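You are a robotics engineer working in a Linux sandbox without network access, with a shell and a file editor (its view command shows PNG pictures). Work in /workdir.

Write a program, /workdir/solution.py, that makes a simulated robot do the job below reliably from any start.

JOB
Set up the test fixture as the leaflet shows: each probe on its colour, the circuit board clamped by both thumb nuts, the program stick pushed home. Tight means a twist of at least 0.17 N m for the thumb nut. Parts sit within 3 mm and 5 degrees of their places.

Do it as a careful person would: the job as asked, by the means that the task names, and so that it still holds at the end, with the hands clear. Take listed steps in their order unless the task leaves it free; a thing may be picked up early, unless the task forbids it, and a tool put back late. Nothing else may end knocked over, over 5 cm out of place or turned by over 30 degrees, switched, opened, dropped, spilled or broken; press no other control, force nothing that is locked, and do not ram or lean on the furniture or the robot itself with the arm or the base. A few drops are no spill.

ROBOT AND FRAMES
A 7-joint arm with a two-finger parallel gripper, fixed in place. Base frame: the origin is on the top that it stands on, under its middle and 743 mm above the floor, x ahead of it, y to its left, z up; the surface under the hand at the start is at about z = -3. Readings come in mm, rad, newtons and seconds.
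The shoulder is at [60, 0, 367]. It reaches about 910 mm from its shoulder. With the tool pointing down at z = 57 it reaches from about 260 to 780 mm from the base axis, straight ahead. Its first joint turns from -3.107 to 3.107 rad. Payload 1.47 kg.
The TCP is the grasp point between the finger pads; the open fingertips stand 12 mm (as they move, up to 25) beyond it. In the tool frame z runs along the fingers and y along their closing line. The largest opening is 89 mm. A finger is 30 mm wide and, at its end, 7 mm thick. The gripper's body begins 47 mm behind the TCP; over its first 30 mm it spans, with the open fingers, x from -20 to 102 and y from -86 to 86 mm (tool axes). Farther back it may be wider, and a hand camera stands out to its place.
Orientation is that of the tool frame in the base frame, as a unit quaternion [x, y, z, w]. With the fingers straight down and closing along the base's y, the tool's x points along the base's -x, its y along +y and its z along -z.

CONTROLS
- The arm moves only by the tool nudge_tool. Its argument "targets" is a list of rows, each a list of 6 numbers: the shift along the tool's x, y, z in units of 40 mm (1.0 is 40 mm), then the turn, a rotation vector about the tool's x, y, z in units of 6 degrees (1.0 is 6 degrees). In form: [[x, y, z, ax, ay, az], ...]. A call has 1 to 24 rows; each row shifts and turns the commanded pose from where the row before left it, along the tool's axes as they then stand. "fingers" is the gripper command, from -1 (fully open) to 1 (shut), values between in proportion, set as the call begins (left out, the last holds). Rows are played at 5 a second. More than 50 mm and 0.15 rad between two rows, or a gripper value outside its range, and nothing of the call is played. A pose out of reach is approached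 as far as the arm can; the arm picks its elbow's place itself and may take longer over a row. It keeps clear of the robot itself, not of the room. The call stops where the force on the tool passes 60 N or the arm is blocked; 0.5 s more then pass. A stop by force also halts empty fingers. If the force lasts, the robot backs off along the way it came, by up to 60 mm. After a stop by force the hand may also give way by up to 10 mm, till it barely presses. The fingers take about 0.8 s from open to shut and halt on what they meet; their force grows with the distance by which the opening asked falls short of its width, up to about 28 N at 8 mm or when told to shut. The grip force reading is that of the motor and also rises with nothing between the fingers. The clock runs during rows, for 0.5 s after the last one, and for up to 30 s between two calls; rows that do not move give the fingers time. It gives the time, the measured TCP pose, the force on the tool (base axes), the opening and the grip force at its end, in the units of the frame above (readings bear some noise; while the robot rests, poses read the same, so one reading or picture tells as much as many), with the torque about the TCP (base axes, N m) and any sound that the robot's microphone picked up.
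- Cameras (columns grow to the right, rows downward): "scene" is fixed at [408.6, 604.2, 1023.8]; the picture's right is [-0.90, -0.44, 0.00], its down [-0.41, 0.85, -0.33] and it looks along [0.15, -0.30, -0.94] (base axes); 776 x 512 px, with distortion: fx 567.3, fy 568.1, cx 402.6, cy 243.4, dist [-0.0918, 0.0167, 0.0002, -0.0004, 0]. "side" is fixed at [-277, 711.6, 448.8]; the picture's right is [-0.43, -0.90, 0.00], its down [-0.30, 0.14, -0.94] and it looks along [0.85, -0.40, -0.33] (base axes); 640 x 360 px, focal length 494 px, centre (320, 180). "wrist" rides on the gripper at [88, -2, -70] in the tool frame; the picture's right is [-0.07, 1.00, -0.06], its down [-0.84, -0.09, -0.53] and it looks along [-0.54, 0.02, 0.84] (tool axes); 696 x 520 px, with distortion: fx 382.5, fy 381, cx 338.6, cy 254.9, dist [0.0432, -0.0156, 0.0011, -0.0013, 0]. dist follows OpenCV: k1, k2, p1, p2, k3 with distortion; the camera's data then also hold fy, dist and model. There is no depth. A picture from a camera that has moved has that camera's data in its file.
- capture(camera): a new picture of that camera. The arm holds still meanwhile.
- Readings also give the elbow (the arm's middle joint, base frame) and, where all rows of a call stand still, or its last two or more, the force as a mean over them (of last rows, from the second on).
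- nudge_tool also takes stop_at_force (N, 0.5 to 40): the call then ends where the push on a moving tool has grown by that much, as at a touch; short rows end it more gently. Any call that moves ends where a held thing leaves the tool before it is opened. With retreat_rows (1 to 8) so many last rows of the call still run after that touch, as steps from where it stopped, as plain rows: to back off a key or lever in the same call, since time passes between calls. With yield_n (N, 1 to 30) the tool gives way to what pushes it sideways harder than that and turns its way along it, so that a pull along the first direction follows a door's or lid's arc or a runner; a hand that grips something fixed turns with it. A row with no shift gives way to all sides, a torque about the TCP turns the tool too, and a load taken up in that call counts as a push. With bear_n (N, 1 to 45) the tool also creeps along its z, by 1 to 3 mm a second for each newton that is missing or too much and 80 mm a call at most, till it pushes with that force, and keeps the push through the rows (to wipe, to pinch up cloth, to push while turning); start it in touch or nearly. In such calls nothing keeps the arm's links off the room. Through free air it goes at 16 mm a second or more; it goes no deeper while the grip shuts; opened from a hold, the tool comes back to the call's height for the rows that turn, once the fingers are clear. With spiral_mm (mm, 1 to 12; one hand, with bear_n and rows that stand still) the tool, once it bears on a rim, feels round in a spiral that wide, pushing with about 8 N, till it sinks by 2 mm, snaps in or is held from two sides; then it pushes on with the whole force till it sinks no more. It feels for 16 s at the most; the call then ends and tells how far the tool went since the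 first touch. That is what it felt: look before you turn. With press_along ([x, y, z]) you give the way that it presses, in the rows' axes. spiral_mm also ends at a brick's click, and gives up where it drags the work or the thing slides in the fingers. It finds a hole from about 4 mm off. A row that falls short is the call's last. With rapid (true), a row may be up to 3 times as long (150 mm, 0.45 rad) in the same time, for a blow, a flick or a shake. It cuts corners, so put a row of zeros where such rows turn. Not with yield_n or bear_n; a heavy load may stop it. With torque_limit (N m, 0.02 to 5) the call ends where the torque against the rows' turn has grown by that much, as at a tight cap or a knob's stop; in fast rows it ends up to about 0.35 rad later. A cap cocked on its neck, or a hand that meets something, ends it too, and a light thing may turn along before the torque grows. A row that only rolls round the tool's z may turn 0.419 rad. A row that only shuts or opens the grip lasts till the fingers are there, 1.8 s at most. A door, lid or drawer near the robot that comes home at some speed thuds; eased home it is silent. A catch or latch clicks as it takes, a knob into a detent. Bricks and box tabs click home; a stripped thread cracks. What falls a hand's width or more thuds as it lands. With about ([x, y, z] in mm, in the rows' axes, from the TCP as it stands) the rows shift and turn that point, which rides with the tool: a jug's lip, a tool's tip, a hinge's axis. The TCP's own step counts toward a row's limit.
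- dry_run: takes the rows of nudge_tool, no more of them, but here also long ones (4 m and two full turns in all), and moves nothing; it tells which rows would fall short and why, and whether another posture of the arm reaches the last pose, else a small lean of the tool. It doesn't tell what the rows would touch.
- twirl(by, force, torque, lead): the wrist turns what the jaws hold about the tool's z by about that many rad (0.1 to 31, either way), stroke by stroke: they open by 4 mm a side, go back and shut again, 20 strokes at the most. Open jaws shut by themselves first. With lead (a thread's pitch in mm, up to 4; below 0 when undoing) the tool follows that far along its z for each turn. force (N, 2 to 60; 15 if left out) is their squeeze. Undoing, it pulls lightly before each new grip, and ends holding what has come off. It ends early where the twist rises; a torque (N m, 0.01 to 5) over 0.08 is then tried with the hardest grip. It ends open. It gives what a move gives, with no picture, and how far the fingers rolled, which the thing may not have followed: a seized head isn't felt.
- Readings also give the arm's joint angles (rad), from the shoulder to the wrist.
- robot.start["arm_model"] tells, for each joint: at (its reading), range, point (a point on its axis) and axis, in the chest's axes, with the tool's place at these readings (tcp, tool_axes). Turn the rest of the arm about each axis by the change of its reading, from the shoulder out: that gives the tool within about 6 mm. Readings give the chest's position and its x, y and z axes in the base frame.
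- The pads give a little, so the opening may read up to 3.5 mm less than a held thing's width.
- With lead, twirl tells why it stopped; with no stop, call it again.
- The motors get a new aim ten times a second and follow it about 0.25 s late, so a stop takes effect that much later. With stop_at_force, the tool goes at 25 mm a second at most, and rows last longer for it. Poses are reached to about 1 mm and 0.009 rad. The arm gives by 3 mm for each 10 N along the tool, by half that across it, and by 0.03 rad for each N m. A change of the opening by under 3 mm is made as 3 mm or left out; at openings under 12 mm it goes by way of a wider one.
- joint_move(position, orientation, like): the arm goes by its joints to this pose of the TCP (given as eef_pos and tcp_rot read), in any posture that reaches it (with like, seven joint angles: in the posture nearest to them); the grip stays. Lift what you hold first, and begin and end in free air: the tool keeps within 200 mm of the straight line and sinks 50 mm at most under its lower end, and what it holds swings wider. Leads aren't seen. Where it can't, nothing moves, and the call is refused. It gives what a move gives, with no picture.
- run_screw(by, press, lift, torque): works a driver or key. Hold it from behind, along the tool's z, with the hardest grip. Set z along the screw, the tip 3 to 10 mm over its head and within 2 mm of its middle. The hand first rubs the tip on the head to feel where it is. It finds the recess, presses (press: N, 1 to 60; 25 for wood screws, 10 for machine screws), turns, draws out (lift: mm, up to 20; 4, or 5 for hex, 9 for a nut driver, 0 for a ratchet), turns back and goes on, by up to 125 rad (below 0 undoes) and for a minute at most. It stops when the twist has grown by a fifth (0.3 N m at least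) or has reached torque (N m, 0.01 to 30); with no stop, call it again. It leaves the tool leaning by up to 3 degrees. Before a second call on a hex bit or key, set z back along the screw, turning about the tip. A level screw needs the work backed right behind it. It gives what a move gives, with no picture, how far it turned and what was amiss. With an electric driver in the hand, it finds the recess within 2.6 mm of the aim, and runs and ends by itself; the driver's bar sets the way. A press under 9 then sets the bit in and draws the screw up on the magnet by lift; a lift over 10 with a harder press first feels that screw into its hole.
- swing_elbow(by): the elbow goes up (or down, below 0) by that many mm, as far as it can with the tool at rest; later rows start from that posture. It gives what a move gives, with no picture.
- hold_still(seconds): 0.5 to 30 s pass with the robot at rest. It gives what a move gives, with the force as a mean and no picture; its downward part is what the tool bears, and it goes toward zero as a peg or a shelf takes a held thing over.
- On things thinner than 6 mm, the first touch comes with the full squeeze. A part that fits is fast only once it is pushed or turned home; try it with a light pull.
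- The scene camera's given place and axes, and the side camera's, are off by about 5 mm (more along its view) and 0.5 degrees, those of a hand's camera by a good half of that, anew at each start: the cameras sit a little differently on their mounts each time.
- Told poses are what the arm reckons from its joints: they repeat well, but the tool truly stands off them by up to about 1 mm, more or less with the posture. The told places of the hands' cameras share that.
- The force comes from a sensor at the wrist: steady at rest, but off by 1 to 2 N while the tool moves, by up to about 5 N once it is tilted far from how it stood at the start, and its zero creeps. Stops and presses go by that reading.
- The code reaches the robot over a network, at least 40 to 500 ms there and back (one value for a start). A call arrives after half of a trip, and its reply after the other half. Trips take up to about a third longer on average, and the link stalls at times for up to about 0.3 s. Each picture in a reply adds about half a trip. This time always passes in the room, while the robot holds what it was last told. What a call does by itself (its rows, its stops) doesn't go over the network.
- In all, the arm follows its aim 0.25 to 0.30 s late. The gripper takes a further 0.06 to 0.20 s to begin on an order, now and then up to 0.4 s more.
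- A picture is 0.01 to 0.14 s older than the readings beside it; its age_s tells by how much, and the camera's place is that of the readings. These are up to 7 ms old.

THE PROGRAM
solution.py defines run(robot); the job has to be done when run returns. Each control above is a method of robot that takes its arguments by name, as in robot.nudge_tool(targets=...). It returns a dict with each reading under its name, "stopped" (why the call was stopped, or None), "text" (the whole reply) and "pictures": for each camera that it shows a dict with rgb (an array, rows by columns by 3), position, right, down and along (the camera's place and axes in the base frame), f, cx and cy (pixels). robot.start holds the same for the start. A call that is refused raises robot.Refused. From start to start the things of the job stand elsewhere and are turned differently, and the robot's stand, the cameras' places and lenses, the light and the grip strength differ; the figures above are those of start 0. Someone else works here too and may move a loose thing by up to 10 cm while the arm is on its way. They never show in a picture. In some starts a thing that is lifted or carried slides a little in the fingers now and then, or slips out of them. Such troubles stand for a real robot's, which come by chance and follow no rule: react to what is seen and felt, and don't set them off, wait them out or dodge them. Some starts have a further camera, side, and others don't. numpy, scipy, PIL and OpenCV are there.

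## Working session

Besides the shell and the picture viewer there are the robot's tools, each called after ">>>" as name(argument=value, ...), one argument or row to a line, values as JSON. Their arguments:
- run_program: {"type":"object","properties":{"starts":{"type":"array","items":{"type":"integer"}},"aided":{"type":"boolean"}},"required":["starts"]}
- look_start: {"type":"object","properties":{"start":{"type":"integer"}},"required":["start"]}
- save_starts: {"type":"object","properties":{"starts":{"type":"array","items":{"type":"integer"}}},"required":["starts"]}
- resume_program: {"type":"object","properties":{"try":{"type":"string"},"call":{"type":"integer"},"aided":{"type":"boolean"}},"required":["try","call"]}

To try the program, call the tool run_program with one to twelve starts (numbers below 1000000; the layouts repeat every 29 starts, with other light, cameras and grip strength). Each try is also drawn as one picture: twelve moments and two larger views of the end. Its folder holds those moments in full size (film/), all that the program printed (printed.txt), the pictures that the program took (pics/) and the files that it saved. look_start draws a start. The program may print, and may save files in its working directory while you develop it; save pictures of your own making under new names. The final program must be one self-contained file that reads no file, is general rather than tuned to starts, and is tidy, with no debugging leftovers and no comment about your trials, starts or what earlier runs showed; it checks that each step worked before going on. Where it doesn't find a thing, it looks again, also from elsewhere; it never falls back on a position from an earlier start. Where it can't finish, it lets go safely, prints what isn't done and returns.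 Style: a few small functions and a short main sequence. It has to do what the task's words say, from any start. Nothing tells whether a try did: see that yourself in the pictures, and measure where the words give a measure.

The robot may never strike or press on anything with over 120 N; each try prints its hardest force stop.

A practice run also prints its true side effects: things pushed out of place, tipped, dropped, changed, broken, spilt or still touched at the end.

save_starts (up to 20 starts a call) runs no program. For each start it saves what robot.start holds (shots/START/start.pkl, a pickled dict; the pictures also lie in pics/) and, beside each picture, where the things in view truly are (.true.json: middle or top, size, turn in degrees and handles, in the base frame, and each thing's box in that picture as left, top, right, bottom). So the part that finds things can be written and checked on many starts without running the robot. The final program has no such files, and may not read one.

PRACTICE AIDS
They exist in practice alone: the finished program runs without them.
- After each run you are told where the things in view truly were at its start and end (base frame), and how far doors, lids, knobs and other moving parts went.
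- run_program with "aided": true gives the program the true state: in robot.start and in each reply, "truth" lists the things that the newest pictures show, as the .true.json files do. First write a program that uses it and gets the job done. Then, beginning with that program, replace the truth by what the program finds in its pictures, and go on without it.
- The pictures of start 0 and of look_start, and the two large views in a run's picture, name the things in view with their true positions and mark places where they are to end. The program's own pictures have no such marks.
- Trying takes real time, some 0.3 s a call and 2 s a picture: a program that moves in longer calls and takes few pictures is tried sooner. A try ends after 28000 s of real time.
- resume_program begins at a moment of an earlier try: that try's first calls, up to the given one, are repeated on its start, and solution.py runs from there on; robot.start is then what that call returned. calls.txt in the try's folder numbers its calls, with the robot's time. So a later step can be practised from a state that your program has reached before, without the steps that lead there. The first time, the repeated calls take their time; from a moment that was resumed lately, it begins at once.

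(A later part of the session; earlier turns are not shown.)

View /workdir/tmp/a.png

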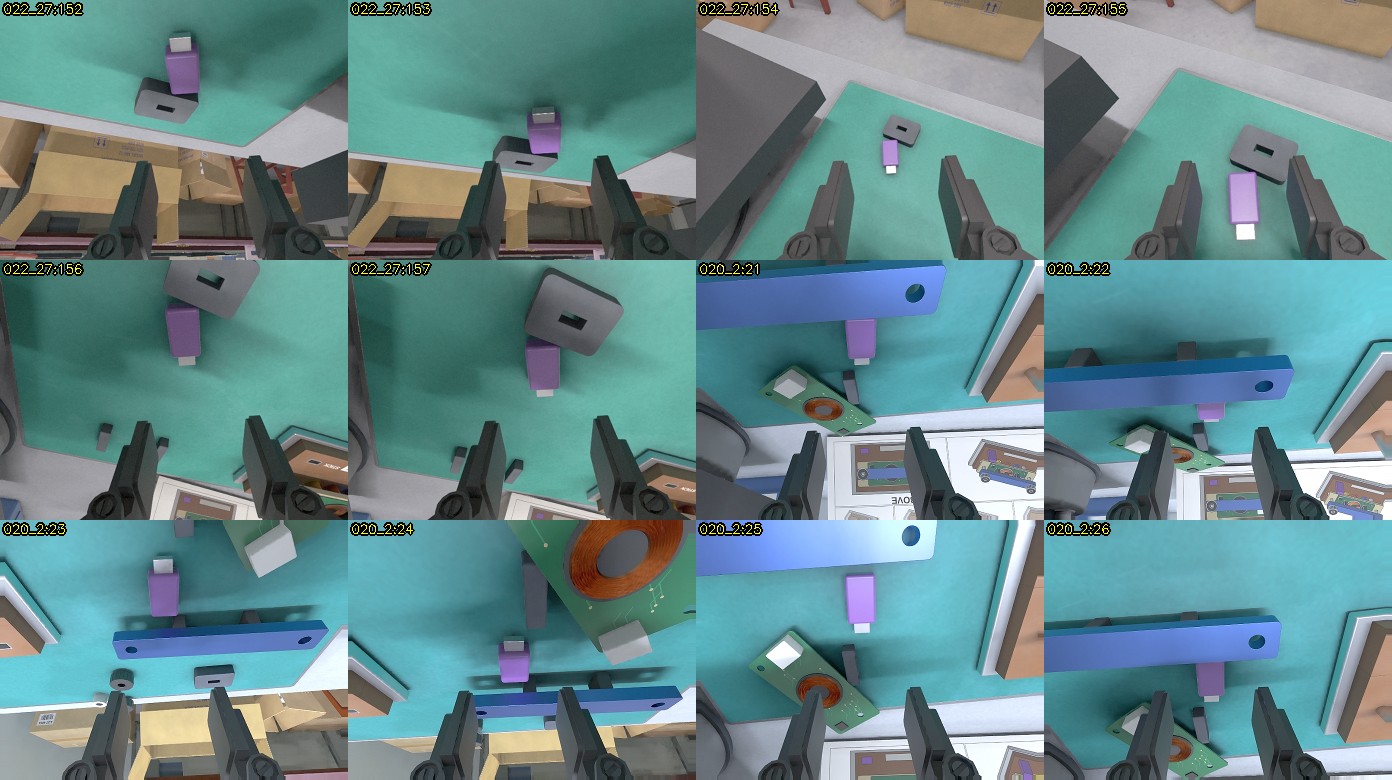

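```bash
cd /workdir && wc -l src/*.py && cat src/10_geom.py src/20_parts.py src/30_vision.py
```

```text
  166 src/10_geom.py
   89 src/20_parts.py
  239 src/30_vision.py
  239 src/40_arm.py
  213 src/45_plan.py
  149 src/50_bench.py
  250 src/55_find.py
   83 src/58_choose.py
  177 src/60_work.py
  218 src/65_steps.py
 1823 total
"""Sets up the coil board test fixture in the order of its leaflet.

Lengths are mm, angles degrees unless named otherwise, and poses 4 x 4 matrices.
The fixture's frame lies on its top between the studs: x to the right, y away from its label.
"""
import copy
import itertools
from collections import namedtuple
from contextlib import suppress
from dataclasses import dataclass, replace
from functools import cached_property, lru_cache

import cv2
import numpy as np
from numpy.linalg import inv, norm
from scipy import ndimage
from scipy.optimize import least_squares, linear_sum_assignment
from scipy.spatial.transform import Rotation

# ---------------------------------------------------------------- geometry

UP = np.array([0.0, 0.0, 1.0])


def pose(position=(0, 0, 0), heading=0.0, tilt=0.0, roll=0.0):
    """A pose whose x axis points to `heading` and is raised by `tilt`."""
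    matrix = np.eye(4)
    matrix[:3, :3] = Rotation.from_euler("ZYX", [heading, -tilt, roll], degrees=True).as_matrix()
    matrix[:3, 3] = position
    return matrix


def twist(steps):
    """Poses from rows of a shift and a rotation vector."""
    steps = np.asarray(steps, float)
    matrix = np.tile(np.eye(4), steps.shape[:-1] + (1, 1))
    matrix[..., :3, :3] = Rotation.from_rotvec(steps[..., 3:], degrees=True).as_matrix()
    matrix[..., :3, 3] = steps[..., :3]
    return matrix


def untwist(matrix):
    return np.r_[matrix[:3, 3], Rotation.from_matrix(matrix[:3, :3]).as_rotvec(degrees=True)]


def shifted(matrix, shift):
    result = matrix.copy()
    result[..., :3, 3] += shift
    return result


def carry(matrix, points):
    """Points taken through one pose or a stack of poses."""
    points = np.asarray(points, float)
    if points.ndim == 1:
        return matrix[..., :3, :3] @ points + matrix[..., :3, 3]
    return points @ np.swapaxes(matrix[..., :3, :3], -1, -2) + matrix[..., None, :3, 3]


def unit(vectors):
    return vectors / (norm(vectors, axis=-1, keepdims=True) + 1e-12)


def wrap(angle):
    return (angle + 180) % 360 - 180


def heading_of(matrix):
    return np.degrees(np.arctan2(matrix[..., 1, 0], matrix[..., 0, 0]))


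def lean_of(matrix):
    """The angle between a pose's z axis and the vertical."""
    return np.degrees(np.arccos(np.clip(matrix[..., 2, 2], -1, 1)))


def circle(radius, x=0.0, y=0.0):
    angles = np.linspace(0, 2 * np.pi, 4 * int(np.clip(radius + 0.5, 2, 9)), endpoint=False)
    return np.c_[x + radius * np.cos(angles), y + radius * np.sin(angles)]


def rectangle(length, width, x=0.0, y=0.0):
    return np.array([[1, 1], [-1, 1], [-1, -1], [1, -1]]) * [length / 2, width / 2] + [x, y]


def rim(outline, z):
    """Points along a circle or rectangle at height z, with their tangents."""
    following = np.roll(outline, -1, 0)
    if len(outline) > 4:
        points, tangents = outline, following - np.roll(outline, 1, 0)
    else:
        sides = [(a, b - a, int(2 * norm(b - a) ** 0.5)) for a, b in zip(outline, following)]
        points = np.vstack([a + np.linspace(0.08, 0.92, n)[:, None] * d for a, d, n in sides])
        tangents = np.vstack([np.tile(d, (n, 1)) for _, d, n in sides])
    return np.c_[points, np.full(len(points), z)], np.c_[unit(tangents), np.zeros(len(points))]


class Solid:
    """A convex outline drawn up from one height to another."""

    def __init__(self, outline, low, high):
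        self.outline, self.low, self.high = outline, low, high
        along = unit(np.roll(outline, -1, 0) - outline)
        outward = np.c_[along[:, 1], -along[:, 0]]
        self.normals = np.vstack([np.c_[outward, np.zeros(len(outward))], UP, -UP])
        self.offsets = np.r_[(outward * outline).sum(1), high, -low]
        self.corners = np.vstack([np.c_[outline, np.full(len(outline), z)] for z in (low, high)])
        self.centre, self.size = self.corners.mean(0), np.ptp(self.corners, axis=0)

    def hides(self, points, eye, grow=-0.15):
        """Which of the lines from the points to the eye pass through this solid."""
        room = self.offsets + grow - points @ self.normals.T
        rate = (eye - points) @ self.normals.T + 1e-9
        enter = np.where(rate < 0, room / rate, 0).max(1)
        leave = np.where(rate > 0, room / rate, 1).min(1)
        return enter < leave

    def flanks(self, eye):
        """Points on the upright edges, which for a cylinder depend on the eye."""
        feet = self.outline
        if len(feet) > 4:
            centre = feet.mean(0)
            radius, toward = norm(feet[0] - centre), eye[:2] - centre
            near = min(radius / (norm(toward) + 1e-9), 1)
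            across = unit(toward[::-1] * [1, -1]) * np.sqrt(1 - near ** 2)
            feet = centre + radius * (near * unit(toward) + np.array([across, -across]))
        heights = np.linspace(self.low, self.high, 2 + int(2 * (self.high - self.low) ** 0.5))[1:-1]
        points = np.array([[*foot, z] for foot in feet for z in heights])
        return points, np.tile(UP, (len(points), 1))

    def skin(self, spacing):
        """Points on the walls and the upper end, about `spacing` apart."""
        ring = np.vstack([np.linspace(a, b, int(np.ceil(norm(b - a) / spacing)), endpoint=False)
                          for a, b in zip(self.outline, np.roll(self.outline, -1, 0))])
        layers = [(1, z) for z in np.linspace(self.low, self.high, 2 + int(self.size[2] / spacing))]
        layers += [(scale, self.high) for scale in np.arange(1, 0, -2 * spacing / min(self.size[:2]))[1:]]
        return np.vstack([np.c_[self.centre[:2] + scale * (ring - self.centre[:2]), np.full(len(ring), z)]
                          for scale, z in layers])


class Shape:
    """Solids, and marks (outline, height, +1 if facing up or -1) such as the rims of holes."""

    def __init__(self, solids, marks=()):
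        self.solids, self.body = solids, solids[0]
        self.corners = np.vstack([solid.corners for solid in solids])
        loops = [(s.outline, z, 0) for s in solids for z in (s.low, s.high)] + list(marks)
        rims = [rim(outline, z) for outline, z, _ in loops]
        self.points, self.tangents = (np.vstack(side) for side in zip(*rims))
        self.facing = np.concatenate([np.full(len(r[0]), loop[2]) for r, loop in zip(rims, loops)])

    def edges(self, eye):
        """The edge points and tangents that show from the eye, in the shape's frame."""
        front = self.facing * (eye[2] - self.points[:, 2]) >= 0
        pieces = [(self.points[front], self.tangents[front])] + [s.flanks(eye) for s in self.solids]
        points, tangents = (np.vstack(side) for side in zip(*pieces))
        shown = norm(np.cross(tangents, unit(eye - points)), axis=1) > 0.3
        for solid in self.solids:
            shown &= ~solid.hides(points, eye)
        return points[shown], tangents[shown]


def holes(circles, low, high):
    return [(outline, z, side) for outline in circles for z, side in ((low, -1), (high, 1))]


# ---------------------------------------------------------------- the kit

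MAT, TABLE = -24.0, -36.0           # heights in the fixture's frame
RACK = MAT + 14
STUDS, STUD_TOP = [(-68, 0), (68, 0)], 57.0
RINGS = [(x, y) for y in (15, -15) for x in (-28, 0, 28)]
PIN_HOLES = [(-48, -19), (46, 9)]
SOCKET = (62, -53)
RACK_HOLES = [(x, y) for y in (25, -25) for x in (-69, -23, 23, 69)]
THREAD_START, NUT_SEAT, PITCH = 54.0, 46.6, 1.25
NUT_TORQUE = 0.26                   # N m, with a margin over the 0.17 that is asked for

FIXTURE = Shape(
    [Solid(rectangle(170, 106, 0, -13.7), -16, 0), Solid(rectangle(190, 116, 0, -13.7), MAT, -16)]
    + [Solid(circle(4, *stud), 0, STUD_TOP) for stud in STUDS],
    [(outline, 0, 1) for outline in [circle(8.85, *ring) for ring in RINGS]
     + [rectangle(100, 12, -25, -56.7), rectangle(14.6, 7.1, *SOCKET)]])


# A solid that the jaws may close on, the heights down to which the fingers may reach there (best first),
# how far the jaws are turned from the part's y axis, and the cost of holding it so.
Handle = namedtuple("Handle", "solid lows turn cost", defaults=(0, 0))


@dataclass(eq=False)
class Kind:
    """A kind of part. Its frame has z up as it sits in the fixture."""
    name: str
    shape: Shape
    colour: tuple           # hue, its tolerance, least and greatest saturation
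    symmetry: int           # how many equal turns about z leave it the same
    entry: float = 0        # height over its seat at which it meets its guides
    drop: float = 0         # height over its seat from which it may be let go
    handles: tuple = ()
    reversible: bool = False

    @property
    def width(self):
        return self.shape.body.size[1]

    @cached_property
    def turns(self):
        flips = [pose()] + [pose(2 * self.shape.body.centre, roll=180)] * self.reversible
        return np.array([flip @ pose(heading=360 * k / self.symmetry) for flip in flips for k in range(self.symmetry)])


def peg(name, colour, collar, radius, top, *handles):
    solids = [Solid(circle(collar), 0, 11.5), Solid(circle(2.75), -11.7, 0), Solid(circle(radius), 11.5, top)]
    return Kind(name, Shape(solids), colour, 36, 12, 8, (Handle(0, (2, 4, -3, -6)), *handles))


GREY, MAT_GREEN = (0, 180, 0, 0.2), (165, 28, 0.25, 1)
RED = peg("red probe", (358, 24, 0.3, 1), 5.75, 1.4, 17.7)
YELLOW = peg("yellow probe", (50, 24, 0.3, 1), 5.75, 1.4, 17.7)
BLUE = peg("blue probe", (218, 24, 0.3, 1), 5.75, 1.4, 17.7)
PIN = peg("locating pin", GREY, 5.55, 2.35, 26, Handle(2, (13,), 0, 9))
PEGS = (RED, YELLOW, BLUE, PIN)
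SLEEVE = Kind("spacer sleeve", Shape([Solid(circle(8.75), 0, 13.7)], holes([circle(4.4)], 0, 13.7)),
              GREY, 36, STUD_TOP, 35, (Handle(0, (2.5, 6, -8, -16)),), True)
PLATE = Kind("carrier plate",
             Shape([Solid(rectangle(162, 56), 0, 5)],
                   holes([circle(4.55, *at) for at in STUDS] + [circle(3.05, *at) for at in PIN_HOLES]
                         + [circle(2.85, *at) for at in RINGS], 0, 5)),
             (50, 180, 0, 0.5), 1, STUD_TOP - 14, 0, (Handle(0, (-7, -3, 0.7)),))
BOARD = Kind("circuit board",
             Shape([Solid(rectangle(112, 52), 0, 1.6), Solid(rectangle(16, 20, -46.5, 12.6), 1.6, 12.6)],
                   holes([circle(2.95, *at) for at in PIN_HOLES], 0, 1.6)
                   + [(circle(20.5), 2.2, 1), (circle(18.2), 3.5, 1), (circle(8.6), 3.5, 1),
                      (rectangle(10, 10, 46.5, -14.5), 2.8, 1)]),
             (125, 40, 0.1, 1), 1, 8, 5, (Handle(0, (-2.8,)), Handle(1, (3.5,), 0, 9), Handle(1, (3.5,), 90, 9)))
BRIDGE = Kind("clamp bridge",
              Shape([Solid(rectangle(162, 24), 16, 26)] + [Solid(rectangle(10, 22, x), 0, 16) for x in (-29, 29)],
                    holes([circle(4.55, *at) for at in STUDS], 16, 26)),
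              (215, 25, 0.25, 1), 2, STUD_TOP - 36.6, 0, (Handle(0, (7, 12, 17)),))
NUT = Kind("thumb nut", Shape([Solid(circle(12.6), 2.3, 14.7), Solid(circle(7), 0, 2.3)], [(circle(4.7), 14.7, 1)]),
           GREY, 36, STUD_TOP - THREAD_START, 0, (Handle(0, (3, -3)),))
STICK = Kind("program stick", Shape([Solid(rectangle(11.4, 19.4), 0, 33), Solid(rectangle(4.4, 11.5), -9.6, 0)]),
             (272, 30, 0.2, 1), 2, 10, 0, (Handle(0, (2, 6, 12, 22, -18)), Handle(0, (2, 6, 12, 22, -18), 90, 1)))
SLABS = (PLATE, BOARD, BRIDGE)
PEG_RACK = Kind("rack", Shape([Solid(rectangle(176, 86), 0, RACK - MAT)]), GREY, 2)
HOLDER = Kind("stick holder", Shape([Solid(rectangle(42, 32), 0, 13)], [(rectangle(14, 6.5), 13, 1)]), GREY, 2)

MAT_SLAB = Shape([Solid(rectangle(700, 300), TABLE, MAT)], [(rectangle(691, 291), MAT, 1)])
RESTS = Shape([Solid(rectangle(10, 40, x, 75), MAT, MAT + 12) for x in (-275, -195)]
              + [Solid(rectangle(10, 36, x, 85), MAT, MAT + 12) for x in (205, 265)])       # in the mat's frame
LEAFLET = Shape([Solid(rectangle(460, 200 - 0.4 * z, 0, 100 + 0.2 * z), 0, z + 10) for z in range(0, 350, 10)])
STAND = Shape([Solid(rectangle(275, 360, 10, 50), 0, 100), Solid(circle(175), 0, 20)])


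# ---------------------------------------------------------------- pictures

def fingertip(width):
    """How far the fingertips stand beyond the TCP at this opening."""
    return np.sqrt(54.7 ** 2 - (width / 2 - 9) ** 2) - 29.7


def finger_solids(width):
    """The stepped fingers in the tool's frame."""
    tip = fingertip(width)
    steps = [(30, 7, 0, 17), (30, 14, 17, 39), (32, 26, 39, 62)]
    return [Solid(rectangle(wide, thick, 0, side * (width + thick) / 2), tip - far, tip - near)
            for wide, thick, near, far in steps for side in (-1, 1)]


def sample(image, pixels):
    flat = pixels.reshape(-1, pixels.shape[-2], 2).astype(np.float32)
    values = cv2.remap(image, flat, None, cv2.INTER_LINEAR, borderMode=cv2.BORDER_REPLICATE)
    return values.reshape(pixels.shape[:-1] + image.shape[2:])


def edge_field(tones, knee):
    """Edge strength from 0 to 1 as a vector at twice the angle of the edge's normal."""
    dx = cv2.Scharr(tones, cv2.CV_32F, 1, 0, scale=1 / 32)
    dy = cv2.Scharr(tones, cv2.CV_32F, 0, 1, scale=1 / 32)
    xx, yy, xy = (dx * dx).sum(2), (dy * dy).sum(2), (dx * dy).sum(2)
    return np.dstack([xx - yy, 2 * xy]) / (xx + yy + knee * np.sqrt(xx + yy) + 0.1)[..., None]


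def doubled(normals):
    x, y = normals[..., 0], normals[..., 1]
    return np.stack([x * x - y * y, 2 * x * y], -1)


class View:
    """An undistorted picture with its camera's pose and, from the wrist, the hand's."""

    def __init__(self, picture, correction=np.eye(4), mount=None, width=0.0, white=(1, 1, 1)):
        self.white = np.float32(white)
        self.focus = np.array([picture["f"], picture.get("fy", picture["f"])])
        self.centre = np.array([picture["cx"], picture["cy"]])
        self.size = np.array(picture["rgb"].shape[1::-1])
        self.lens = np.vstack([np.c_[np.diag(self.focus), self.centre], UP])
        source, _ = cv2.initUndistortRectifyMap(
            self.lens, np.array(picture.get("dist", [0.0] * 5), float), None, self.lens,
            tuple(self.size.tolist()), cv2.CV_32FC2)
        self.rgb = cv2.remap(np.ascontiguousarray(picture["rgb"], np.uint8), source, None,
                             cv2.INTER_CUBIC, borderMode=cv2.BORDER_REPLICATE)
        self.framed = np.pad(((source > 3) & (source < self.size - 4)).all(2)[3:-3, 3:-3], 3).astype(np.uint8)
        axes = np.c_[picture["right"], picture["down"], picture["along"]]
        self.told = twist(np.r_[picture["position"], Rotation.from_matrix(axes).as_rotvec(degrees=True)])
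        self.eye = self.told @ correction
        self.tool = None if mount is None else self.told @ inv(mount)
        self.fingers = [] if mount is None else finger_solids(width)
        self.load = []      # the shape and pose of what the hand holds

    def bare(self):
        """This view with the held part no longer counted as hiding anything."""
        view = copy.copy(self)
        view.load = []
        return view

    @cached_property
    def smooth(self):
        return cv2.GaussianBlur(self.rgb / self.white, (0, 0), 0.7)

    @cached_property
    def tones(self):
        """The picture with its dark tones spread out."""
        return 16 * np.sqrt(self.smooth + 4)

    @cached_property
    def field(self):
        return cv2.GaussianBlur(edge_field(self.tones, 5), (0, 0), 0.8)

    @cached_property
    def open_area(self):
        """The pixels that the fingers leave free."""
        mask = self.framed.copy()
        for solid in self.fingers:
            corners = self.project(carry(self.tool, solid.corners))
            cv2.fillConvexPoly(mask, cv2.convexHull(corners.astype(np.int32)), 0)
        return cv2.erode(mask, np.ones((9, 9), np.uint8))

    def project(self, points):
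        local = (points - self.eye[:3, 3]) @ self.eye[:3, :3]
        return local[..., :2] / np.maximum(local[..., 2:], 1) * self.focus + self.centre

    def ground(self, pixels, height):
        """Where the rays through the pixels meet a level plane."""
        rays = np.c_[(pixels - self.centre) / self.focus, np.ones(len(pixels))] @ self.eye[:3, :3].T
        return self.eye[:3, 3] + rays * (height - self.eye[2, 3]) / np.minimum(rays[:, 2:], -0.01)

    def outline(self, shape, place, others=()):
        """The visible edge points of a shape (in its frame) and their normals in the picture."""
        points, tangents = shape.edges(carry(inv(place), self.eye[:3, 3]))
        world = carry(place, points)
        pixels = self.project(world)
        shown = sample(self.framed, pixels) > 0
        low, high = pixels.min(0, initial=np.inf), pixels.max(0, initial=-np.inf)
        others = [*others, *self.load]
        boxes = [self.project(carry(at, other.corners)) for other, at in others]
        for solids, at in [(self.fingers, self.tool)] + [
                (other.solids, at) for (other, at), box in zip(others, boxes)
                if (box.min(0) < high).all() and (box.max(0) > low).all()]:
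            for solid in solids:
                shown &= ~solid.hides(carry(inv(at), world), carry(inv(at), self.eye[:3, 3]), 0.3)
        along = unit(self.project(carry(place, points + 0.1 * tangents)) - pixels)
        return points[shown], along[shown, ::-1] * [1, -1]

    def nearest_edges(self, pixels, normals, reach):
        """The edge that each pixel finds along its normal, and a weight for its strength."""
        steps = np.arange(-reach - 1, reach + 1.01, 0.25)
        profile = sample(self.tones, pixels + steps[:, None, None] * normals)
        slope, steps = norm(profile[8:] - profile[:-8], axis=2) / 2, steps[4:-4]
        peaks = slope * (slope >= ndimage.maximum_filter1d(slope, 5, axis=0))
        peaks[[0, -1]] = 0
        best = (np.sqrt(peaks) * np.exp(-(steps[:, None] / reach) ** 2)).argmax(0)
        strength = peaks[best, np.arange(len(pixels))]
        return pixels + steps[best, None] * normals, strength ** 2 / (strength ** 2 + 9)


def agreement(views, outlines, places):
    """How well the pictures' edges bear out an outline at each of several poses, up to 1."""
    total, count = np.zeros(len(places)), 0
    for view, (points, normals) in zip(views, outlines):
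        if len(points):
            found = sample(view.field, view.project(carry(places, points)))
            total += (found * doubled(normals)).sum((1, 2))
            count += len(points)
    return total / max(count, 25)


def varied(place, steps, axes):
    """A pose shifted and turned about its own origin, along the axes of another frame."""
    frame = shifted(axes, place[:3, 3] - axes[:3, 3])
    return frame @ twist(steps) @ inv(frame) @ place


def search(shape, views, place, spread, axes=np.eye(4), others=(), rounds=4, tries=700):
    """The best of many random poses round a guess, in narrowing rounds."""
    random = np.random.default_rng(0)
    for level in range(rounds):
        outlines = [view.outline(shape, place, others) for view in views]
        steps = random.normal(size=(tries, 6)) * spread * 0.55 ** level
        steps[0] = 0
        places = varied(place, steps, axes)
        scores = np.concatenate([agreement(views, outlines, some) for some in np.array_split(places, 1 + tries // 800)])
        place = places[scores.argmax()]
    return place, scores.max()


def refine(shape, views, place_in, spread, others=(), reaches=(4, 3, 2, 2)):
    """The parameters that lay a shape, posed by place_in(parameters, view), on the edges."""
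    spread = np.asarray(spread, float)
    scaled = np.zeros(len(spread))

    def misfit(trial):
        return np.concatenate([0.5 * trial] + [
            weights * ((view.project(carry(place_in(trial * spread, view), points)) - found) * normals).sum(1)
            for view, points, normals, found, weights in matches])

    for reach in reaches:
        matches = []
        for view in views:
            place = place_in(scaled * spread, view)
            points, normals = view.outline(shape, place, others)
            if len(points):
                pixels = view.project(carry(place, points))
                found, weights = view.nearest_edges(pixels, normals, reach)
                weights = weights / (1 + (norm(found - pixels, axis=1) * 3 / reach) ** 2)
                matches.append((view, points, normals, found, 0.6 * np.sqrt(weights)))
        here = misfit(scaled)
        slopes = np.array([misfit(scaled + 0.01 * step) - here for step in np.eye(len(spread))]).T / 0.01
        scaled = scaled - np.linalg.lstsq(slopes, here, rcond=None)[0]
    return scaled * spread


def fit(shape, views, place, spread, axes=np.eye(4), others=()):
    """A pose that is right within a few pixels made exact, and its agreement."""
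    step = refine(shape, views, lambda trial, _: varied(place, trial, axes), spread, others)
    place = varied(place, step, axes)
    return place, agreement(views, [view.outline(shape, place, others) for view in views], place[None])[0]


class Chart:
    """A level grid, x to the right and y downward, on which pictures are laid out."""

    def __init__(self, frame, low, high, cell=1.0):
        self.frame, self.low, self.cell = frame, np.array(low, float), cell
        self.ticks = [np.arange(a, b, cell) for a, b in zip(low, high)]

    @cached_property
    def cells(self):
        return np.dstack(np.meshgrid(*self.ticks))

    def index(self, points):
        return (points[..., :2] - self.low) / self.cell

    def heights(self, bodies):
        """For each cell, the top of the highest body there."""
        tops = np.full([len(ticks) for ticks in self.ticks[::-1]], TABLE, np.float32)
        solids = [carry(inv(self.frame) @ place, solid.corners) for shape, place in bodies for solid in shape.solids]
        for corners in sorted(solids, key=lambda points: points[:, 2].max()):
            hull = cv2.convexHull(np.rint(8 * self.index(corners)).astype(np.int32))
            cv2.fillConvexPoly(tops, hull, corners[:, 2].max(), shift=3)
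        return tops

    def layer(self, view, image, height):
        """One view's image as it falls on a plane, and where it is valid."""
        plane = (inv(view.eye) @ self.frame @ pose([*self.low, height]))[:3, [0, 1, 3]] * [self.cell, self.cell, 1]
        image, valid = (cv2.warpPerspective(source, view.lens @ plane, self.cells.shape[1::-1],
                                            flags=cv2.INTER_LINEAR | cv2.WARP_INVERSE_MAP,
                                            borderMode=cv2.BORDER_REPLICATE) for source in (image, view.open_area))
        return image, (valid > 0) & (self.index(self.cells) @ plane[2, :2] + plane[2, 2] > 0)

    def edges(self, views, height):
        """The edges that the views agree on at this height."""
        total, count = 0, 0
        for view in views:
            tones, valid = self.layer(view, view.tones, height)
            total, count = total + edge_field(tones, 5) * valid[..., None], count + valid
        return (total / np.maximum(count, 1.3)[..., None]).astype(np.float32)

    def match(self, edges, points, tangents, headings):
        """For each cell, the best agreement of an outline centred there, and its heading."""
        half = int(norm(points, axis=1).max() / self.cell) + 2
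        best, turn = np.full(edges.shape[:2], -1.0), np.zeros(edges.shape[:2])
        for heading in headings:
            at = np.rint(carry(pose(heading=heading), points) / self.cell).astype(int) + half
            kernel = np.zeros((2 * half + 1, 2 * half + 1, 2), np.float32)
            np.add.at(kernel, (at[:, 1], at[:, 0]), -doubled(carry(pose(heading=heading), tangents)))
            score = sum(cv2.filter2D(edges[..., k], -1, kernel[..., k] / len(points),
                                     borderType=cv2.BORDER_CONSTANT) for k in (0, 1))
            turn[score > best] = heading
            best = np.maximum(best, score)
        return best, turn
```

```bash
cd /workdir && cat src/40_arm.py src/45_plan.py
```

```text
# ---------------------------------------------------------------- the arm

SHOULDER = np.array([60.0, 0.0, 367.0])
OPEN = 88.8
FOLDED = 3.1        # rad of the elbow, just short of its stop
ROW_UNITS = np.array([40, 40, 40, 6, 6, 6])


class Setback(Exception):
    """A step did not work out and has to be taken again."""


class Lost(Setback):
    """A thing is not where it was thought to be."""


class Blocked(Setback):
    """The arm cannot get to a pose."""


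def azimuth(points):
    return np.degrees(np.arctan2(points[..., 1], points[..., 0] - SHOULDER[0]))


def hand(position, heading, tilt=0.0):
    """A pose of the tool: fingers down, its camera toward `heading`, fingertips leaning that way."""
    return pose(position, heading, tilt, 180)


def polar(tool):
    """Radius, azimuth, height, heading relative to the azimuth, tilt and roll of a tool pose."""
    at = tool[:3, 3]
    heading, pitch, roll = Rotation.from_matrix(tool[:3, :3] * [1, -1, -1]).as_euler("ZYX", degrees=True)
    return np.array([norm((at - SHOULDER)[:2]), azimuth(at), at[2], wrap(heading - azimuth(at)), -pitch, roll])


def stations(start, end):
    """A few poses round the arm's base from one to another, which keep the wrist off its stops."""
    first, change = polar(start), polar(end) - polar(start)
    tilt = max(abs(first[4]), abs(first[4] + change[4]))
    count = 1 + int(max(norm(change[[0, 2]]) / 200, abs(change[3]) / max(120 - 2 * tilt, 35), abs(change[4]) / 30))
    return [pose(carry(pose([SHOULDER[0], 0, z], around), [radius, 0, 0]), around + heading, tilt, 180 + roll)
            for radius, around, z, heading, tilt, roll in np.linspace(first, first + change, count + 1)[1:]]


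def line(start, end, step):
    change = untwist(inv(start) @ end)
    count = 1 + int(max(norm(change[:3]) / step, norm(change[3:]) / 7))
    return list(start @ twist(np.outer(np.arange(1, count + 1) / count, change)))


def strain(tools):
    """A rough cost that rises toward the limits of the arm's reach and joints, infinite beyond."""
    along = tools[..., :3, 2]
    flange = tools[..., :3, 3] - 247 * along
    outward = unit((flange - SHOULDER) * [1, 1, 0])
    wrist = flange - 76 * unit(outward - (outward * along).sum(-1, keepdims=True) * along)
    span, radius = norm(wrist - SHOULDER, axis=-1), norm((flange - SHOULDER)[..., :2], axis=-1)
    turned = np.abs(wrap(heading_of(tools) - azimuth(flange)))
    cost = (np.maximum(span - 615, 0) / 15) ** 2 + (np.maximum(215 - radius, 0) / 30) ** 2
    cost = cost + (np.maximum(turned - 135, 0) / 20) ** 2 + turned / 400
    cost = cost + 4 * np.cross(outward, along)[..., 2] ** 2 + 20 * tools[..., 2, 1] ** 2
    cost = cost + (np.maximum(125 - lean_of(tools), 0) / 12) ** 2
    return np.where((span > 655) | (radius < 140), np.inf, cost)


class Chain:
    """The arm's kinematics, with joint angles in radians."""

    def __init__(self, start):
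        model = start["arm_model"]
        self.at, self.axes, self.points = (np.array(model[key]) for key in ("at", "axis", "point"))
        untwisted = np.array([9, 9, 1.1, 9, 1.7, 9, 9])
        self.limits = np.clip((np.array(model["range"]) + [0.03, -0.03]).T, -untwisted, untwisted)
        self.chest, self.home = pose(start["chest position"]), pose(model["tcp"])
        self.chest[:3, :3], self.home[:3, :3] = np.transpose(start["chest axes"]), np.transpose(model["tool_axes"])

    def forward(self, joints):
        """The tool's pose and the joints' places, for one posture or a stack of them."""
        turns = (np.asarray(joints) - self.at)[..., None] * self.axes
        moves = np.tile(np.eye(4), turns.shape[:-1] + (1, 1))
        moves[..., :3, :3] = Rotation.from_rotvec(turns.reshape(-1, 3)).as_matrix().reshape(turns.shape + (3,))
        moves[..., :3, 3] = self.points - (moves[..., :3, :3] @ self.points[..., None])[..., 0]
        total, places = self.chest, []
        for index, point in enumerate(self.points):
            total = total @ moves[..., index, :, :]
            places.append(carry(total, point))
        return total @ self.home, np.stack(places, -2)

    def solve(self, target):
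        """The posture for a pose with the elbow up and the forearm untwisted, or None."""
        around = azimuth(target[:3, 3])
        local = pose(heading=-around) @ target
        liked = np.array([np.radians(around), 0.4, 0, 2.2, 0, 0.3 - 1.3 * local[0, 2], -np.radians(heading_of(local))])
        weights = np.array([0.02, 0.02, 1.5, 0.02, 0.7, 0.02, 0.02])

        def misfit(joints):
            error = inv(target) @ self.forward(joints)[0]
            turn = Rotation.from_matrix(error[..., :3, :3]).as_rotvec()
            return np.concatenate([error[..., :3, 3], 300 * turn, weights * (joints - liked)], -1)

        for bend in (0, -0.9, 0.9):
            first = np.clip(liked + bend * np.eye(7)[5], *(self.limits + [[0.01], [-0.01]]))
            found = least_squares(misfit, first, lambda at: (misfit(at + 1e-5 * np.eye(7)) - misfit(at)).T / 1e-5,
                                  bounds=self.limits, max_nfev=80, ftol=1e-4)
            if norm(found.fun[:6]) < 0.5:
                return found.x
        return None


class Arm:
    """Moves the tool to poses in the base frame and takes its pictures."""

    def __init__(self, robot):
        self.robot, self.chain = robot, Chain(robot.start)
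        self.load, self.held, self.grip = None, None, 0.0       # the held part's kind, pose and width
        self.zero, self.snapped = np.zeros(3), False
        self.read(robot.start)
        self.aim = self.tool
        self.correction, self.white = np.eye(4), np.ones(3)
        self.mounts = [inv(self.tool) @ View(robot.start["pictures"]["wrist"]).told]
        self.mount = self.mounts[0]

    def read(self, reply):
        self.reply = reply
        self.tool = twist(np.r_[reply["eef_pos"], Rotation.from_quat(reply["tcp_rot"]).as_rotvec(degrees=True)])
        self.joints, self.width = np.array(reply["joint angles"]), reply["width"]
        self.force = np.array(reply.get("mean force", reply["wrist_force"])) - self.zero
        self.snapped |= "snap" in str(reply.get("heard"))
        if reply.get("heard"): note("heard", reply["heard"])
        if reply.get("stopped") and not any(s in reply["stopped"] for s in ("as much as was asked", "sank", "left the tool", "twist at")): note("STOP", reply["clock"], reply["stopped"][:120], polar(self.tool), self.joints)
        if self.load and self.width < self.grip - 2.5:
            name, self.load, self.aim = self.load.name, None, self.tool
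            note("SLIP", reply["stopped"], self.tool[:3, 3])
            self.open_to(self.grip + 7)
            raise Lost(f"the {name} slipped out of the fingers")
        return reply["stopped"]

    def call(self, control, **arguments):
        """Runs one of the robot's controls and takes in its readings; returns why it stopped, if it did."""
        try:
            return self.read(getattr(self.robot, control)(**arguments))
        except self.robot.Refused as refusal:
            note("refused", control, str(refusal)[:150], polar(self.tool))
            return f"refused: {refusal}"

    def tare(self):
        """Starts feeling and listening afresh."""
        self.zero, self.force, self.snapped = self.zero + self.force, np.zeros(3), False

    @property
    def height(self):
        return self.tool[2, 3]

    @property
    def camera(self):
        """The wrist camera's true pose in the tool's frame."""
        return self.mount @ self.correction

    def look(self):
        self.call("hold_still", seconds=0.5)
        picture = self.robot.capture(camera="wrist")["pictures"]["wrist"]
        view = View(picture, self.correction, self.mount, self.width, self.white)
        if self.load:
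            view.load = [(self.load.shape, view.tool @ self.held)]
        if len(self.mounts) < 20:
            self.mounts.append(inv(self.tool) @ view.told)
            self.mount = self.mount @ twist(np.median([untwist(inv(self.mount) @ m) for m in self.mounts], 0))
        return view

    def rows(self, path):
        return [(untwist(inv(a) @ b) / ROW_UNITS).round(6).tolist() for a, b in zip([self.aim] + path, path)]

    def follow(self, path, **options):
        """Plays a path and keeps track of the commanded pose; returns why it stopped, if it did."""
        for first in range(0, len(path), 24):
            piece = path[first:first + 24]
            stopped = self.call("nudge_tool", targets=self.rows(piece), **options)
            error = untwist(inv(piece[-1]) @ self.tool)
            if stopped or "bear_n" in options or norm(error) > 3.5:
                self.aim = self.tool
                return stopped or "fell short"
            self.aim = piece[-1] @ twist(0.25 * error)
        return None

    def go(self, target, step=30.0, **options):
        return self.follow(line(self.aim, target, step), **options)

    def rise(self, height, step=20.0, **options):
        return self.go(shifted(self.aim, height * UP), step, **options)

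    def open_to(self, width):
        command = float(np.clip(1 - 2 * width / OPEN, -1, 1))
        self.call("nudge_tool", targets=[[0.0] * 6], fingers=command)

    def press(self, floor, limit):
        """Pushes straight down in steps to a height (True) or else to a force, which is less after a snap."""
        start = self.tool
        for _ in range(40):
            if self.height < floor + 0.5 or self.force[2] > (min(limit, 12) if self.snapped else limit):
                break
            sideways = 0.2 * self.force[:2] + 0.5 * (start - self.tool)[:2, 3]
            self.go(shifted(self.aim, [*sideways, -1.3 - limit / 40]))
        return self.height < floor + 0.5

    def relax(self):
        """Gives way until next to no force is left."""
        for _ in range(8):
            if norm(self.force) > 3:
                self.go(shifted(self.aim, self.force * [0.1, 0.1, 0.3]))
        self.aim = self.tool

    def feel_round(self):
        """Feels in a small spiral for the hole under the held part."""
        self.follow([self.aim] * 4, bear_n=8, spiral_mm=2.5, press_along=(-self.aim[2, :3]).tolist())
        self.relax()

    def twirl(self, angle):
        """Screws on the nut between the jaws by up to `angle` rad; returns how far, and whether it is tight."""
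        stopped = self.call("twirl", by=min(angle, 31), lead=PITCH, torque=NUT_TORQUE, force=18) or ""
        self.aim = self.tool
        note("twirl", self.reply.get("fingers rolled"), stopped[:40])
        if "nothing" in stopped or "refused" in stopped:
            raise Lost("the thumb nut could not be turned")
        return self.reply["fingers rolled"], "rose to the torque" in stopped

    def joint_move(self, target, joints):
        stopped = self.call("joint_move", position=target[:3, 3].tolist(), like=joints.tolist(),
                            orientation=Rotation.from_matrix(target[:3, :3]).as_quat().tolist())
        if stopped or abs(self.joints - joints).max() > 0.4: note("swung", stopped, self.joints, joints)
        self.aim = target if norm(untwist(inv(target) @ self.tool)) < 2.5 and not stopped else self.tool
        return stopped

    def swing(self, target, joints):
        """Goes by the joints to a pose in free air, in legs where the wrist bends far; True if it was stopped."""
        legs = np.linspace(self.joints, joints, 2 + int(abs(joints - self.joints)[4:6].max() / 0.7))[1:-1]
        return any(self.joint_move(*leg) for leg in [(self.chain.forward(at)[0], at) for at in legs] + [(target, joints)])


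# ---------------------------------------------------------------- keeping clear

@lru_cache(maxsize=None)
def hand_points(*widths):
    """Points on the hand in the tool's frame, with its fingers at each of the openings."""
    span = 122 + 0.67 * max(widths)
    housing = [Solid(rectangle(60, 110), -100, -45), Solid(rectangle(38, span), -70, -37),
               Solid(rectangle(42, 48, 90), -90, -45), Solid(rectangle(60, 48, 55), -105, -75),
               Solid(rectangle(32, 60, -48), -128, -72), Solid(circle(52), -300, -100)]
    fingers = [solid.skin(4 if solid.high > 12 else 6) for width in widths for solid in finger_solids(width)]
    return np.vstack(fingers + [solid.skin(7 if solid.high > -60 else 9 if solid.low > -200 else 16) for solid in housing])


@lru_cache(maxsize=None)
def tip_corners(width):
    return np.vstack([solid.corners for solid in finger_solids(width)[:2]])


class Terrain:
    """The heights of everything on the bench, widened by several margins."""
    PENALTIES = {-2: np.inf, 0: 20, 1: 4, 3: 1.5, 8: 0.7}

    def __init__(self, frame, bodies, shunned):
        self.chart, self.shunned = Chart(frame, (-700, -500), (700, 500)), shunned
        self.to_cells = inv(frame @ pose([*self.chart.low, 0]))
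        self.layers = {0: self.chart.heights(bodies)}

    def layer(self, margin):
        if margin not in self.layers:
            disc = cv2.getStructuringElement(cv2.MORPH_ELLIPSE * (margin < 20), (2 * abs(margin) + 1,) * 2)
            self.layers[margin] = (cv2.dilate if margin > 0 else cv2.erode)(self.layers[0], disc)
        return self.layers[margin]

    def depth(self, tools, points, *margins):
        """How far points carried by each tool pose would have to rise to be clear, for each margin."""
        local = carry(np.float32(self.to_cells @ tools), np.float32(points))
        cells = np.rint(local[..., :2])
        depths = [(sample(self.layer(margin), cells) - local[..., 2]).max(-1) for margin in margins]
        return depths[0] if len(margins) == 1 else np.array(depths)

    def cost(self, tools, points, limit=np.inf):
        """How awkward each pose of the tool is, for the arm and for the things near it."""
        costs = strain(tools)
        for tool in self.shunned:
            apart = tools - tool
            costs += 5 * (norm(apart[:, :2, 3], axis=1) < 15) * (norm(apart[:, :3, :3], axis=(1, 2)) < 0.6)
        usable = costs < limit
        if usable.any():
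            touching = self.depth(tools[usable], points, *self.PENALTIES).T > -0.3
            costs[usable] += np.where(touching, list(self.PENALTIES.values()), 0).sum(1)
        return np.where(costs < limit, costs, np.inf)

    def above(self, tool, points, room=12):
        """The pose raised into free air."""
        return shifted(tool, max(self.depth(tool, points, 8) + room, 0) * UP)


def carried_points(arm):
    """Points on the hand and on what it holds, in the tool's frame."""
    load = [carry(arm.held, solid.skin(6)) for solid in arm.load.shape.solids] if arm.load else []
    return np.vstack([hand_points(round(arm.width))] + load)


def eased(arm, tool):
    """A pose and its posture (or None), moved away from the base if the elbow cannot fold so far."""
    outward = (tool[:3, 3] - SHOULDER) * [1, 1, 0]
    for shift in range(0, 130, 12):
        at = shifted(tool, shift * unit(outward))
        joints = arm.chain.solve(at)
        if joints[3] < FOLDED if joints is not None else norm(outward) + shift > 400:
            break
    return at, joints


def route(arm, terrain, start, end):
    """Poses and postures that lead from one pose in free air to another, as low as is safe, or None."""
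    points, goal = carried_points(arm), (end, arm.chain.solve(end))
    short = norm(eased(arm, end)[0] - end)
    for extra in (0, 15, 30, 50, 80, 120, 180, 260) if short < 40 and goal[1] is not None else ():
        floor = min(start[2, 3], end[2, 3]) + extra
        first, last = (shifted(tool, max(floor - tool[2, 3], 0) * UP) for tool in (start, end))
        stops = [first] * bool(floor > start[2, 3]) + stations(first, last) + [end] * bool(floor > end[2, 3])
        way = [eased(arm, stop) for stop in stops] + [goal] * bool(short)
        postures = [arm.joints] + [joints for _, joints in way]
        if all(joints is not None for joints in postures):
            tools, links = arm.chain.forward(np.vstack([np.linspace(a, b, 3 + int(50 * abs(b - a).max()))
                                                        for a, b in zip(postures, postures[1:])]))
            tools = np.vstack([tools] + [line(a, b, 10) for (a, _), (b, _) in zip([(start, None)] + way, way)])
            forearm = np.linspace(links[:, 3], links[:, 5], 8) - 55 * UP
            if terrain.depth(tools, points, 5).max() < -6 and terrain.depth(pose(), forearm, 55).max() < 0:
                return way
    return None


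def travel(arm, terrain, target):
    """Rises into free air and goes to a pose, or to free air over it: by the joints or else straight."""
    points = carried_points(arm)
    twisted = abs(arm.joints[2]) > 0.5      # the hand then dips as the elbow comes back from the side
    start = terrain.above(arm.aim, points, 70 if twisted else 12)
    if start[2, 3] > arm.aim[2, 3] + 3:
        arm.go(start, 12)
    way = route(arm, terrain, arm.tool, terrain.above(target, points))
    if not way or any(arm.swing(stop, joints) and arm.go(stop, 20, stop_at_force=15) for stop, joints in way):
        terrain.shunned.append(target)
        raise Blocked("there is no clear way for the arm")


def approach(arm, target):
    """Goes the last stretch straight and by feel, then trims what is left of the error."""
    if arm.go(target, 5, stop_at_force=7):
        raise Setback("the hand met something on its way down")
    for _ in range(3):
        error = (target - arm.tool)[:3, 3]
        if norm(error * [1, 1, 0.5]) > 0.45:
            arm.go(shifted(arm.aim, 0.7 * error))


# ---------------------------------------------------------------- choosing a grip

GAPS = [(16, 0), (7, 1.5)]      # how much wider than a part the jaws may open, and the cost of that


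Grip = namedtuple("Grip", "cost tool width group")      # the tool in a part's frame; a group's grips are much alike


def handle_grips(kind, handle):
    """The grips that hold a part well enough by one of its handles."""
    body = kind.shape.solids[handle.solid]
    frame = pose(body.centre * [1, 1, 0], handle.turn)
    length, width, _ = abs(body.size @ frame[:3, :3]).round(1)
    half, tip = 0 if kind.symmetry > 2 else length / 2, fingertip(width)
    face = np.array(list(itertools.product(np.linspace(-half, half, 1 + int(half)), [0],
                                           np.linspace(body.low, body.high, 12))))
    choices = np.array(list(itertools.product(
        (0, 180)[:1 + (kind.symmetry == 1)], range(-180, 180, 5), range(len(handle.lows)), range(-44, 45))))
    side, tilt, rank, ahead = choices.T
    tools = twist(np.outer(side, np.eye(6)[5])) @ twist(np.outer(-tilt, np.eye(6)[4])) @ hand(tip * UP, 0)
    tools[:, 0, 3] += ahead
    tools[:, 2, 3] += np.take(handle.lows, rank) + 15 * abs(np.sin(np.radians(tilt)))
    hold = np.array([np.clip(np.minimum(15 - abs(on_pad[:, 0]), tip - on_pad[:, 2]) / 4, 0, 1).mean()
                     for on_pad in (carry(back, face) for back in inv(tools))])
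    hold /= hold[tilt == 0].max()
    off_centre = carry(inv(tools), body.centre * UP)[:, 0] / max(16, half / 2.5)
    costs = handle.cost + 2.5 * np.log(np.clip(hold, 0.05, 1)) ** 2 + abs(tilt) / 25 + rank + off_centre ** 2
    usable = (hold > 0.07) & (carry(inv(frame @ tools), kind.shape.corners)[..., 2].min(1) > -30)
    return [Grip(costs[k], frame @ tools[k], width, (handle, *choices[k] // [1, 1, 1, 4])) for k in np.flatnonzero(usable)]


@lru_cache(maxsize=None)
def grips(kind):
    return sorted((grip for handle in kind.handles for grip in handle_grips(kind, handle)), key=lambda grip: grip.cost)


def workable(tools):
    """Which poses have the jaws about level and the hand no flatter than its housing allows."""
    tilt = np.degrees(np.arctan2(tools[..., 2, 0], -tools[..., 2, 2]))
    return (abs(tools[..., 2, 1]) < 0.5) & (tilt > -47) & (tilt < 77)


@dataclass
class Plan:
    cost: float
    part: object
    grip: np.ndarray        # the tool in the part's frame
    width: float
    opening: float
    goal: np.ndarray        # the part's pose when it is put down
    final: bool = True      # or else the part is only put aside


def placings(tools, terrain, width, drop):
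    """The cost of letting a part go at each pose of the tool, and how far short of it that must be."""
    releasing = hand_points(round(width), round(width) + GAPS[-1][0])
    shorts = np.clip(terrain.depth(tools, releasing, 0) + 1, 0, drop)
    return 0.8 * shorts + terrain.cost(shifted(tools, shorts[:, None] * UP), releasing), shorts


def plans(part, goals, terrain, straight=False):
    """The better ways to take a part and put it at one of the goals."""
    kind, found, seen, limit = part.kind, [], set(), 80
    starts, ends = part.place @ kind.turns, np.reshape([goal @ kind.turns for goal in goals], (-1, 4, 4))
    for cost, tool, width, group in grips(kind)[:1 if straight else None]:
        if group in seen or cost > limit - 2:
            continue
        firsts, lasts = (places[workable(places @ tool)] for places in (starts, ends))
        if len(firsts) and len(lasts):
            firsts = firsts[terrain.depth(firsts @ tool, tip_corners(width), -2) < -1.2]
        if len(firsts) and len(lasts):
            seen.add(group)
            taking = np.array([terrain.cost(firsts @ tool, hand_points(width, width + gap), limit - cost) + extra
                               for gap, extra in GAPS])
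            if cost + taking.min() < limit:
                putting = cost + placings(lasts @ tool, terrain, width, kind.drop)[0]
                end, taking = putting.argmin(), taking + putting.min()
                limit = min(limit, taking.min() + 1.5)
                found += [Plan(taking[gap, k], part, inv(part.place) @ firsts[k] @ tool, width, width + GAPS[gap][0],
                               lasts[end] @ inv(firsts[k]) @ part.place) for gap, k in np.argwhere(taking < limit)]
    return found


def reachable(arm, plan):
    """Whether the arm has postures for both ends of a plan and for the way between them."""
    first, last = plan.part.place @ plan.grip, plan.goal @ plan.grip
    way = stations(shifted(first, 70 * UP), shifted(last, 70 * UP))
    return all(arm.chain.solve(tool) is not None for tool in [first, shifted(first, 50 * UP), *way, last])


def best_plan(arm, bench, parts, goals, straight=False, without=()):
    """The cheapest way to put one of the parts at one of the goals that the arm can reach, or None."""
    options = [plan for part in parts for plan in plans(part, goals, bench.terrain(part, *without), straight)]
    return next((plan for plan in sorted(options, key=lambda plan: plan.cost)[:40] if reachable(arm, plan)), None)
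```

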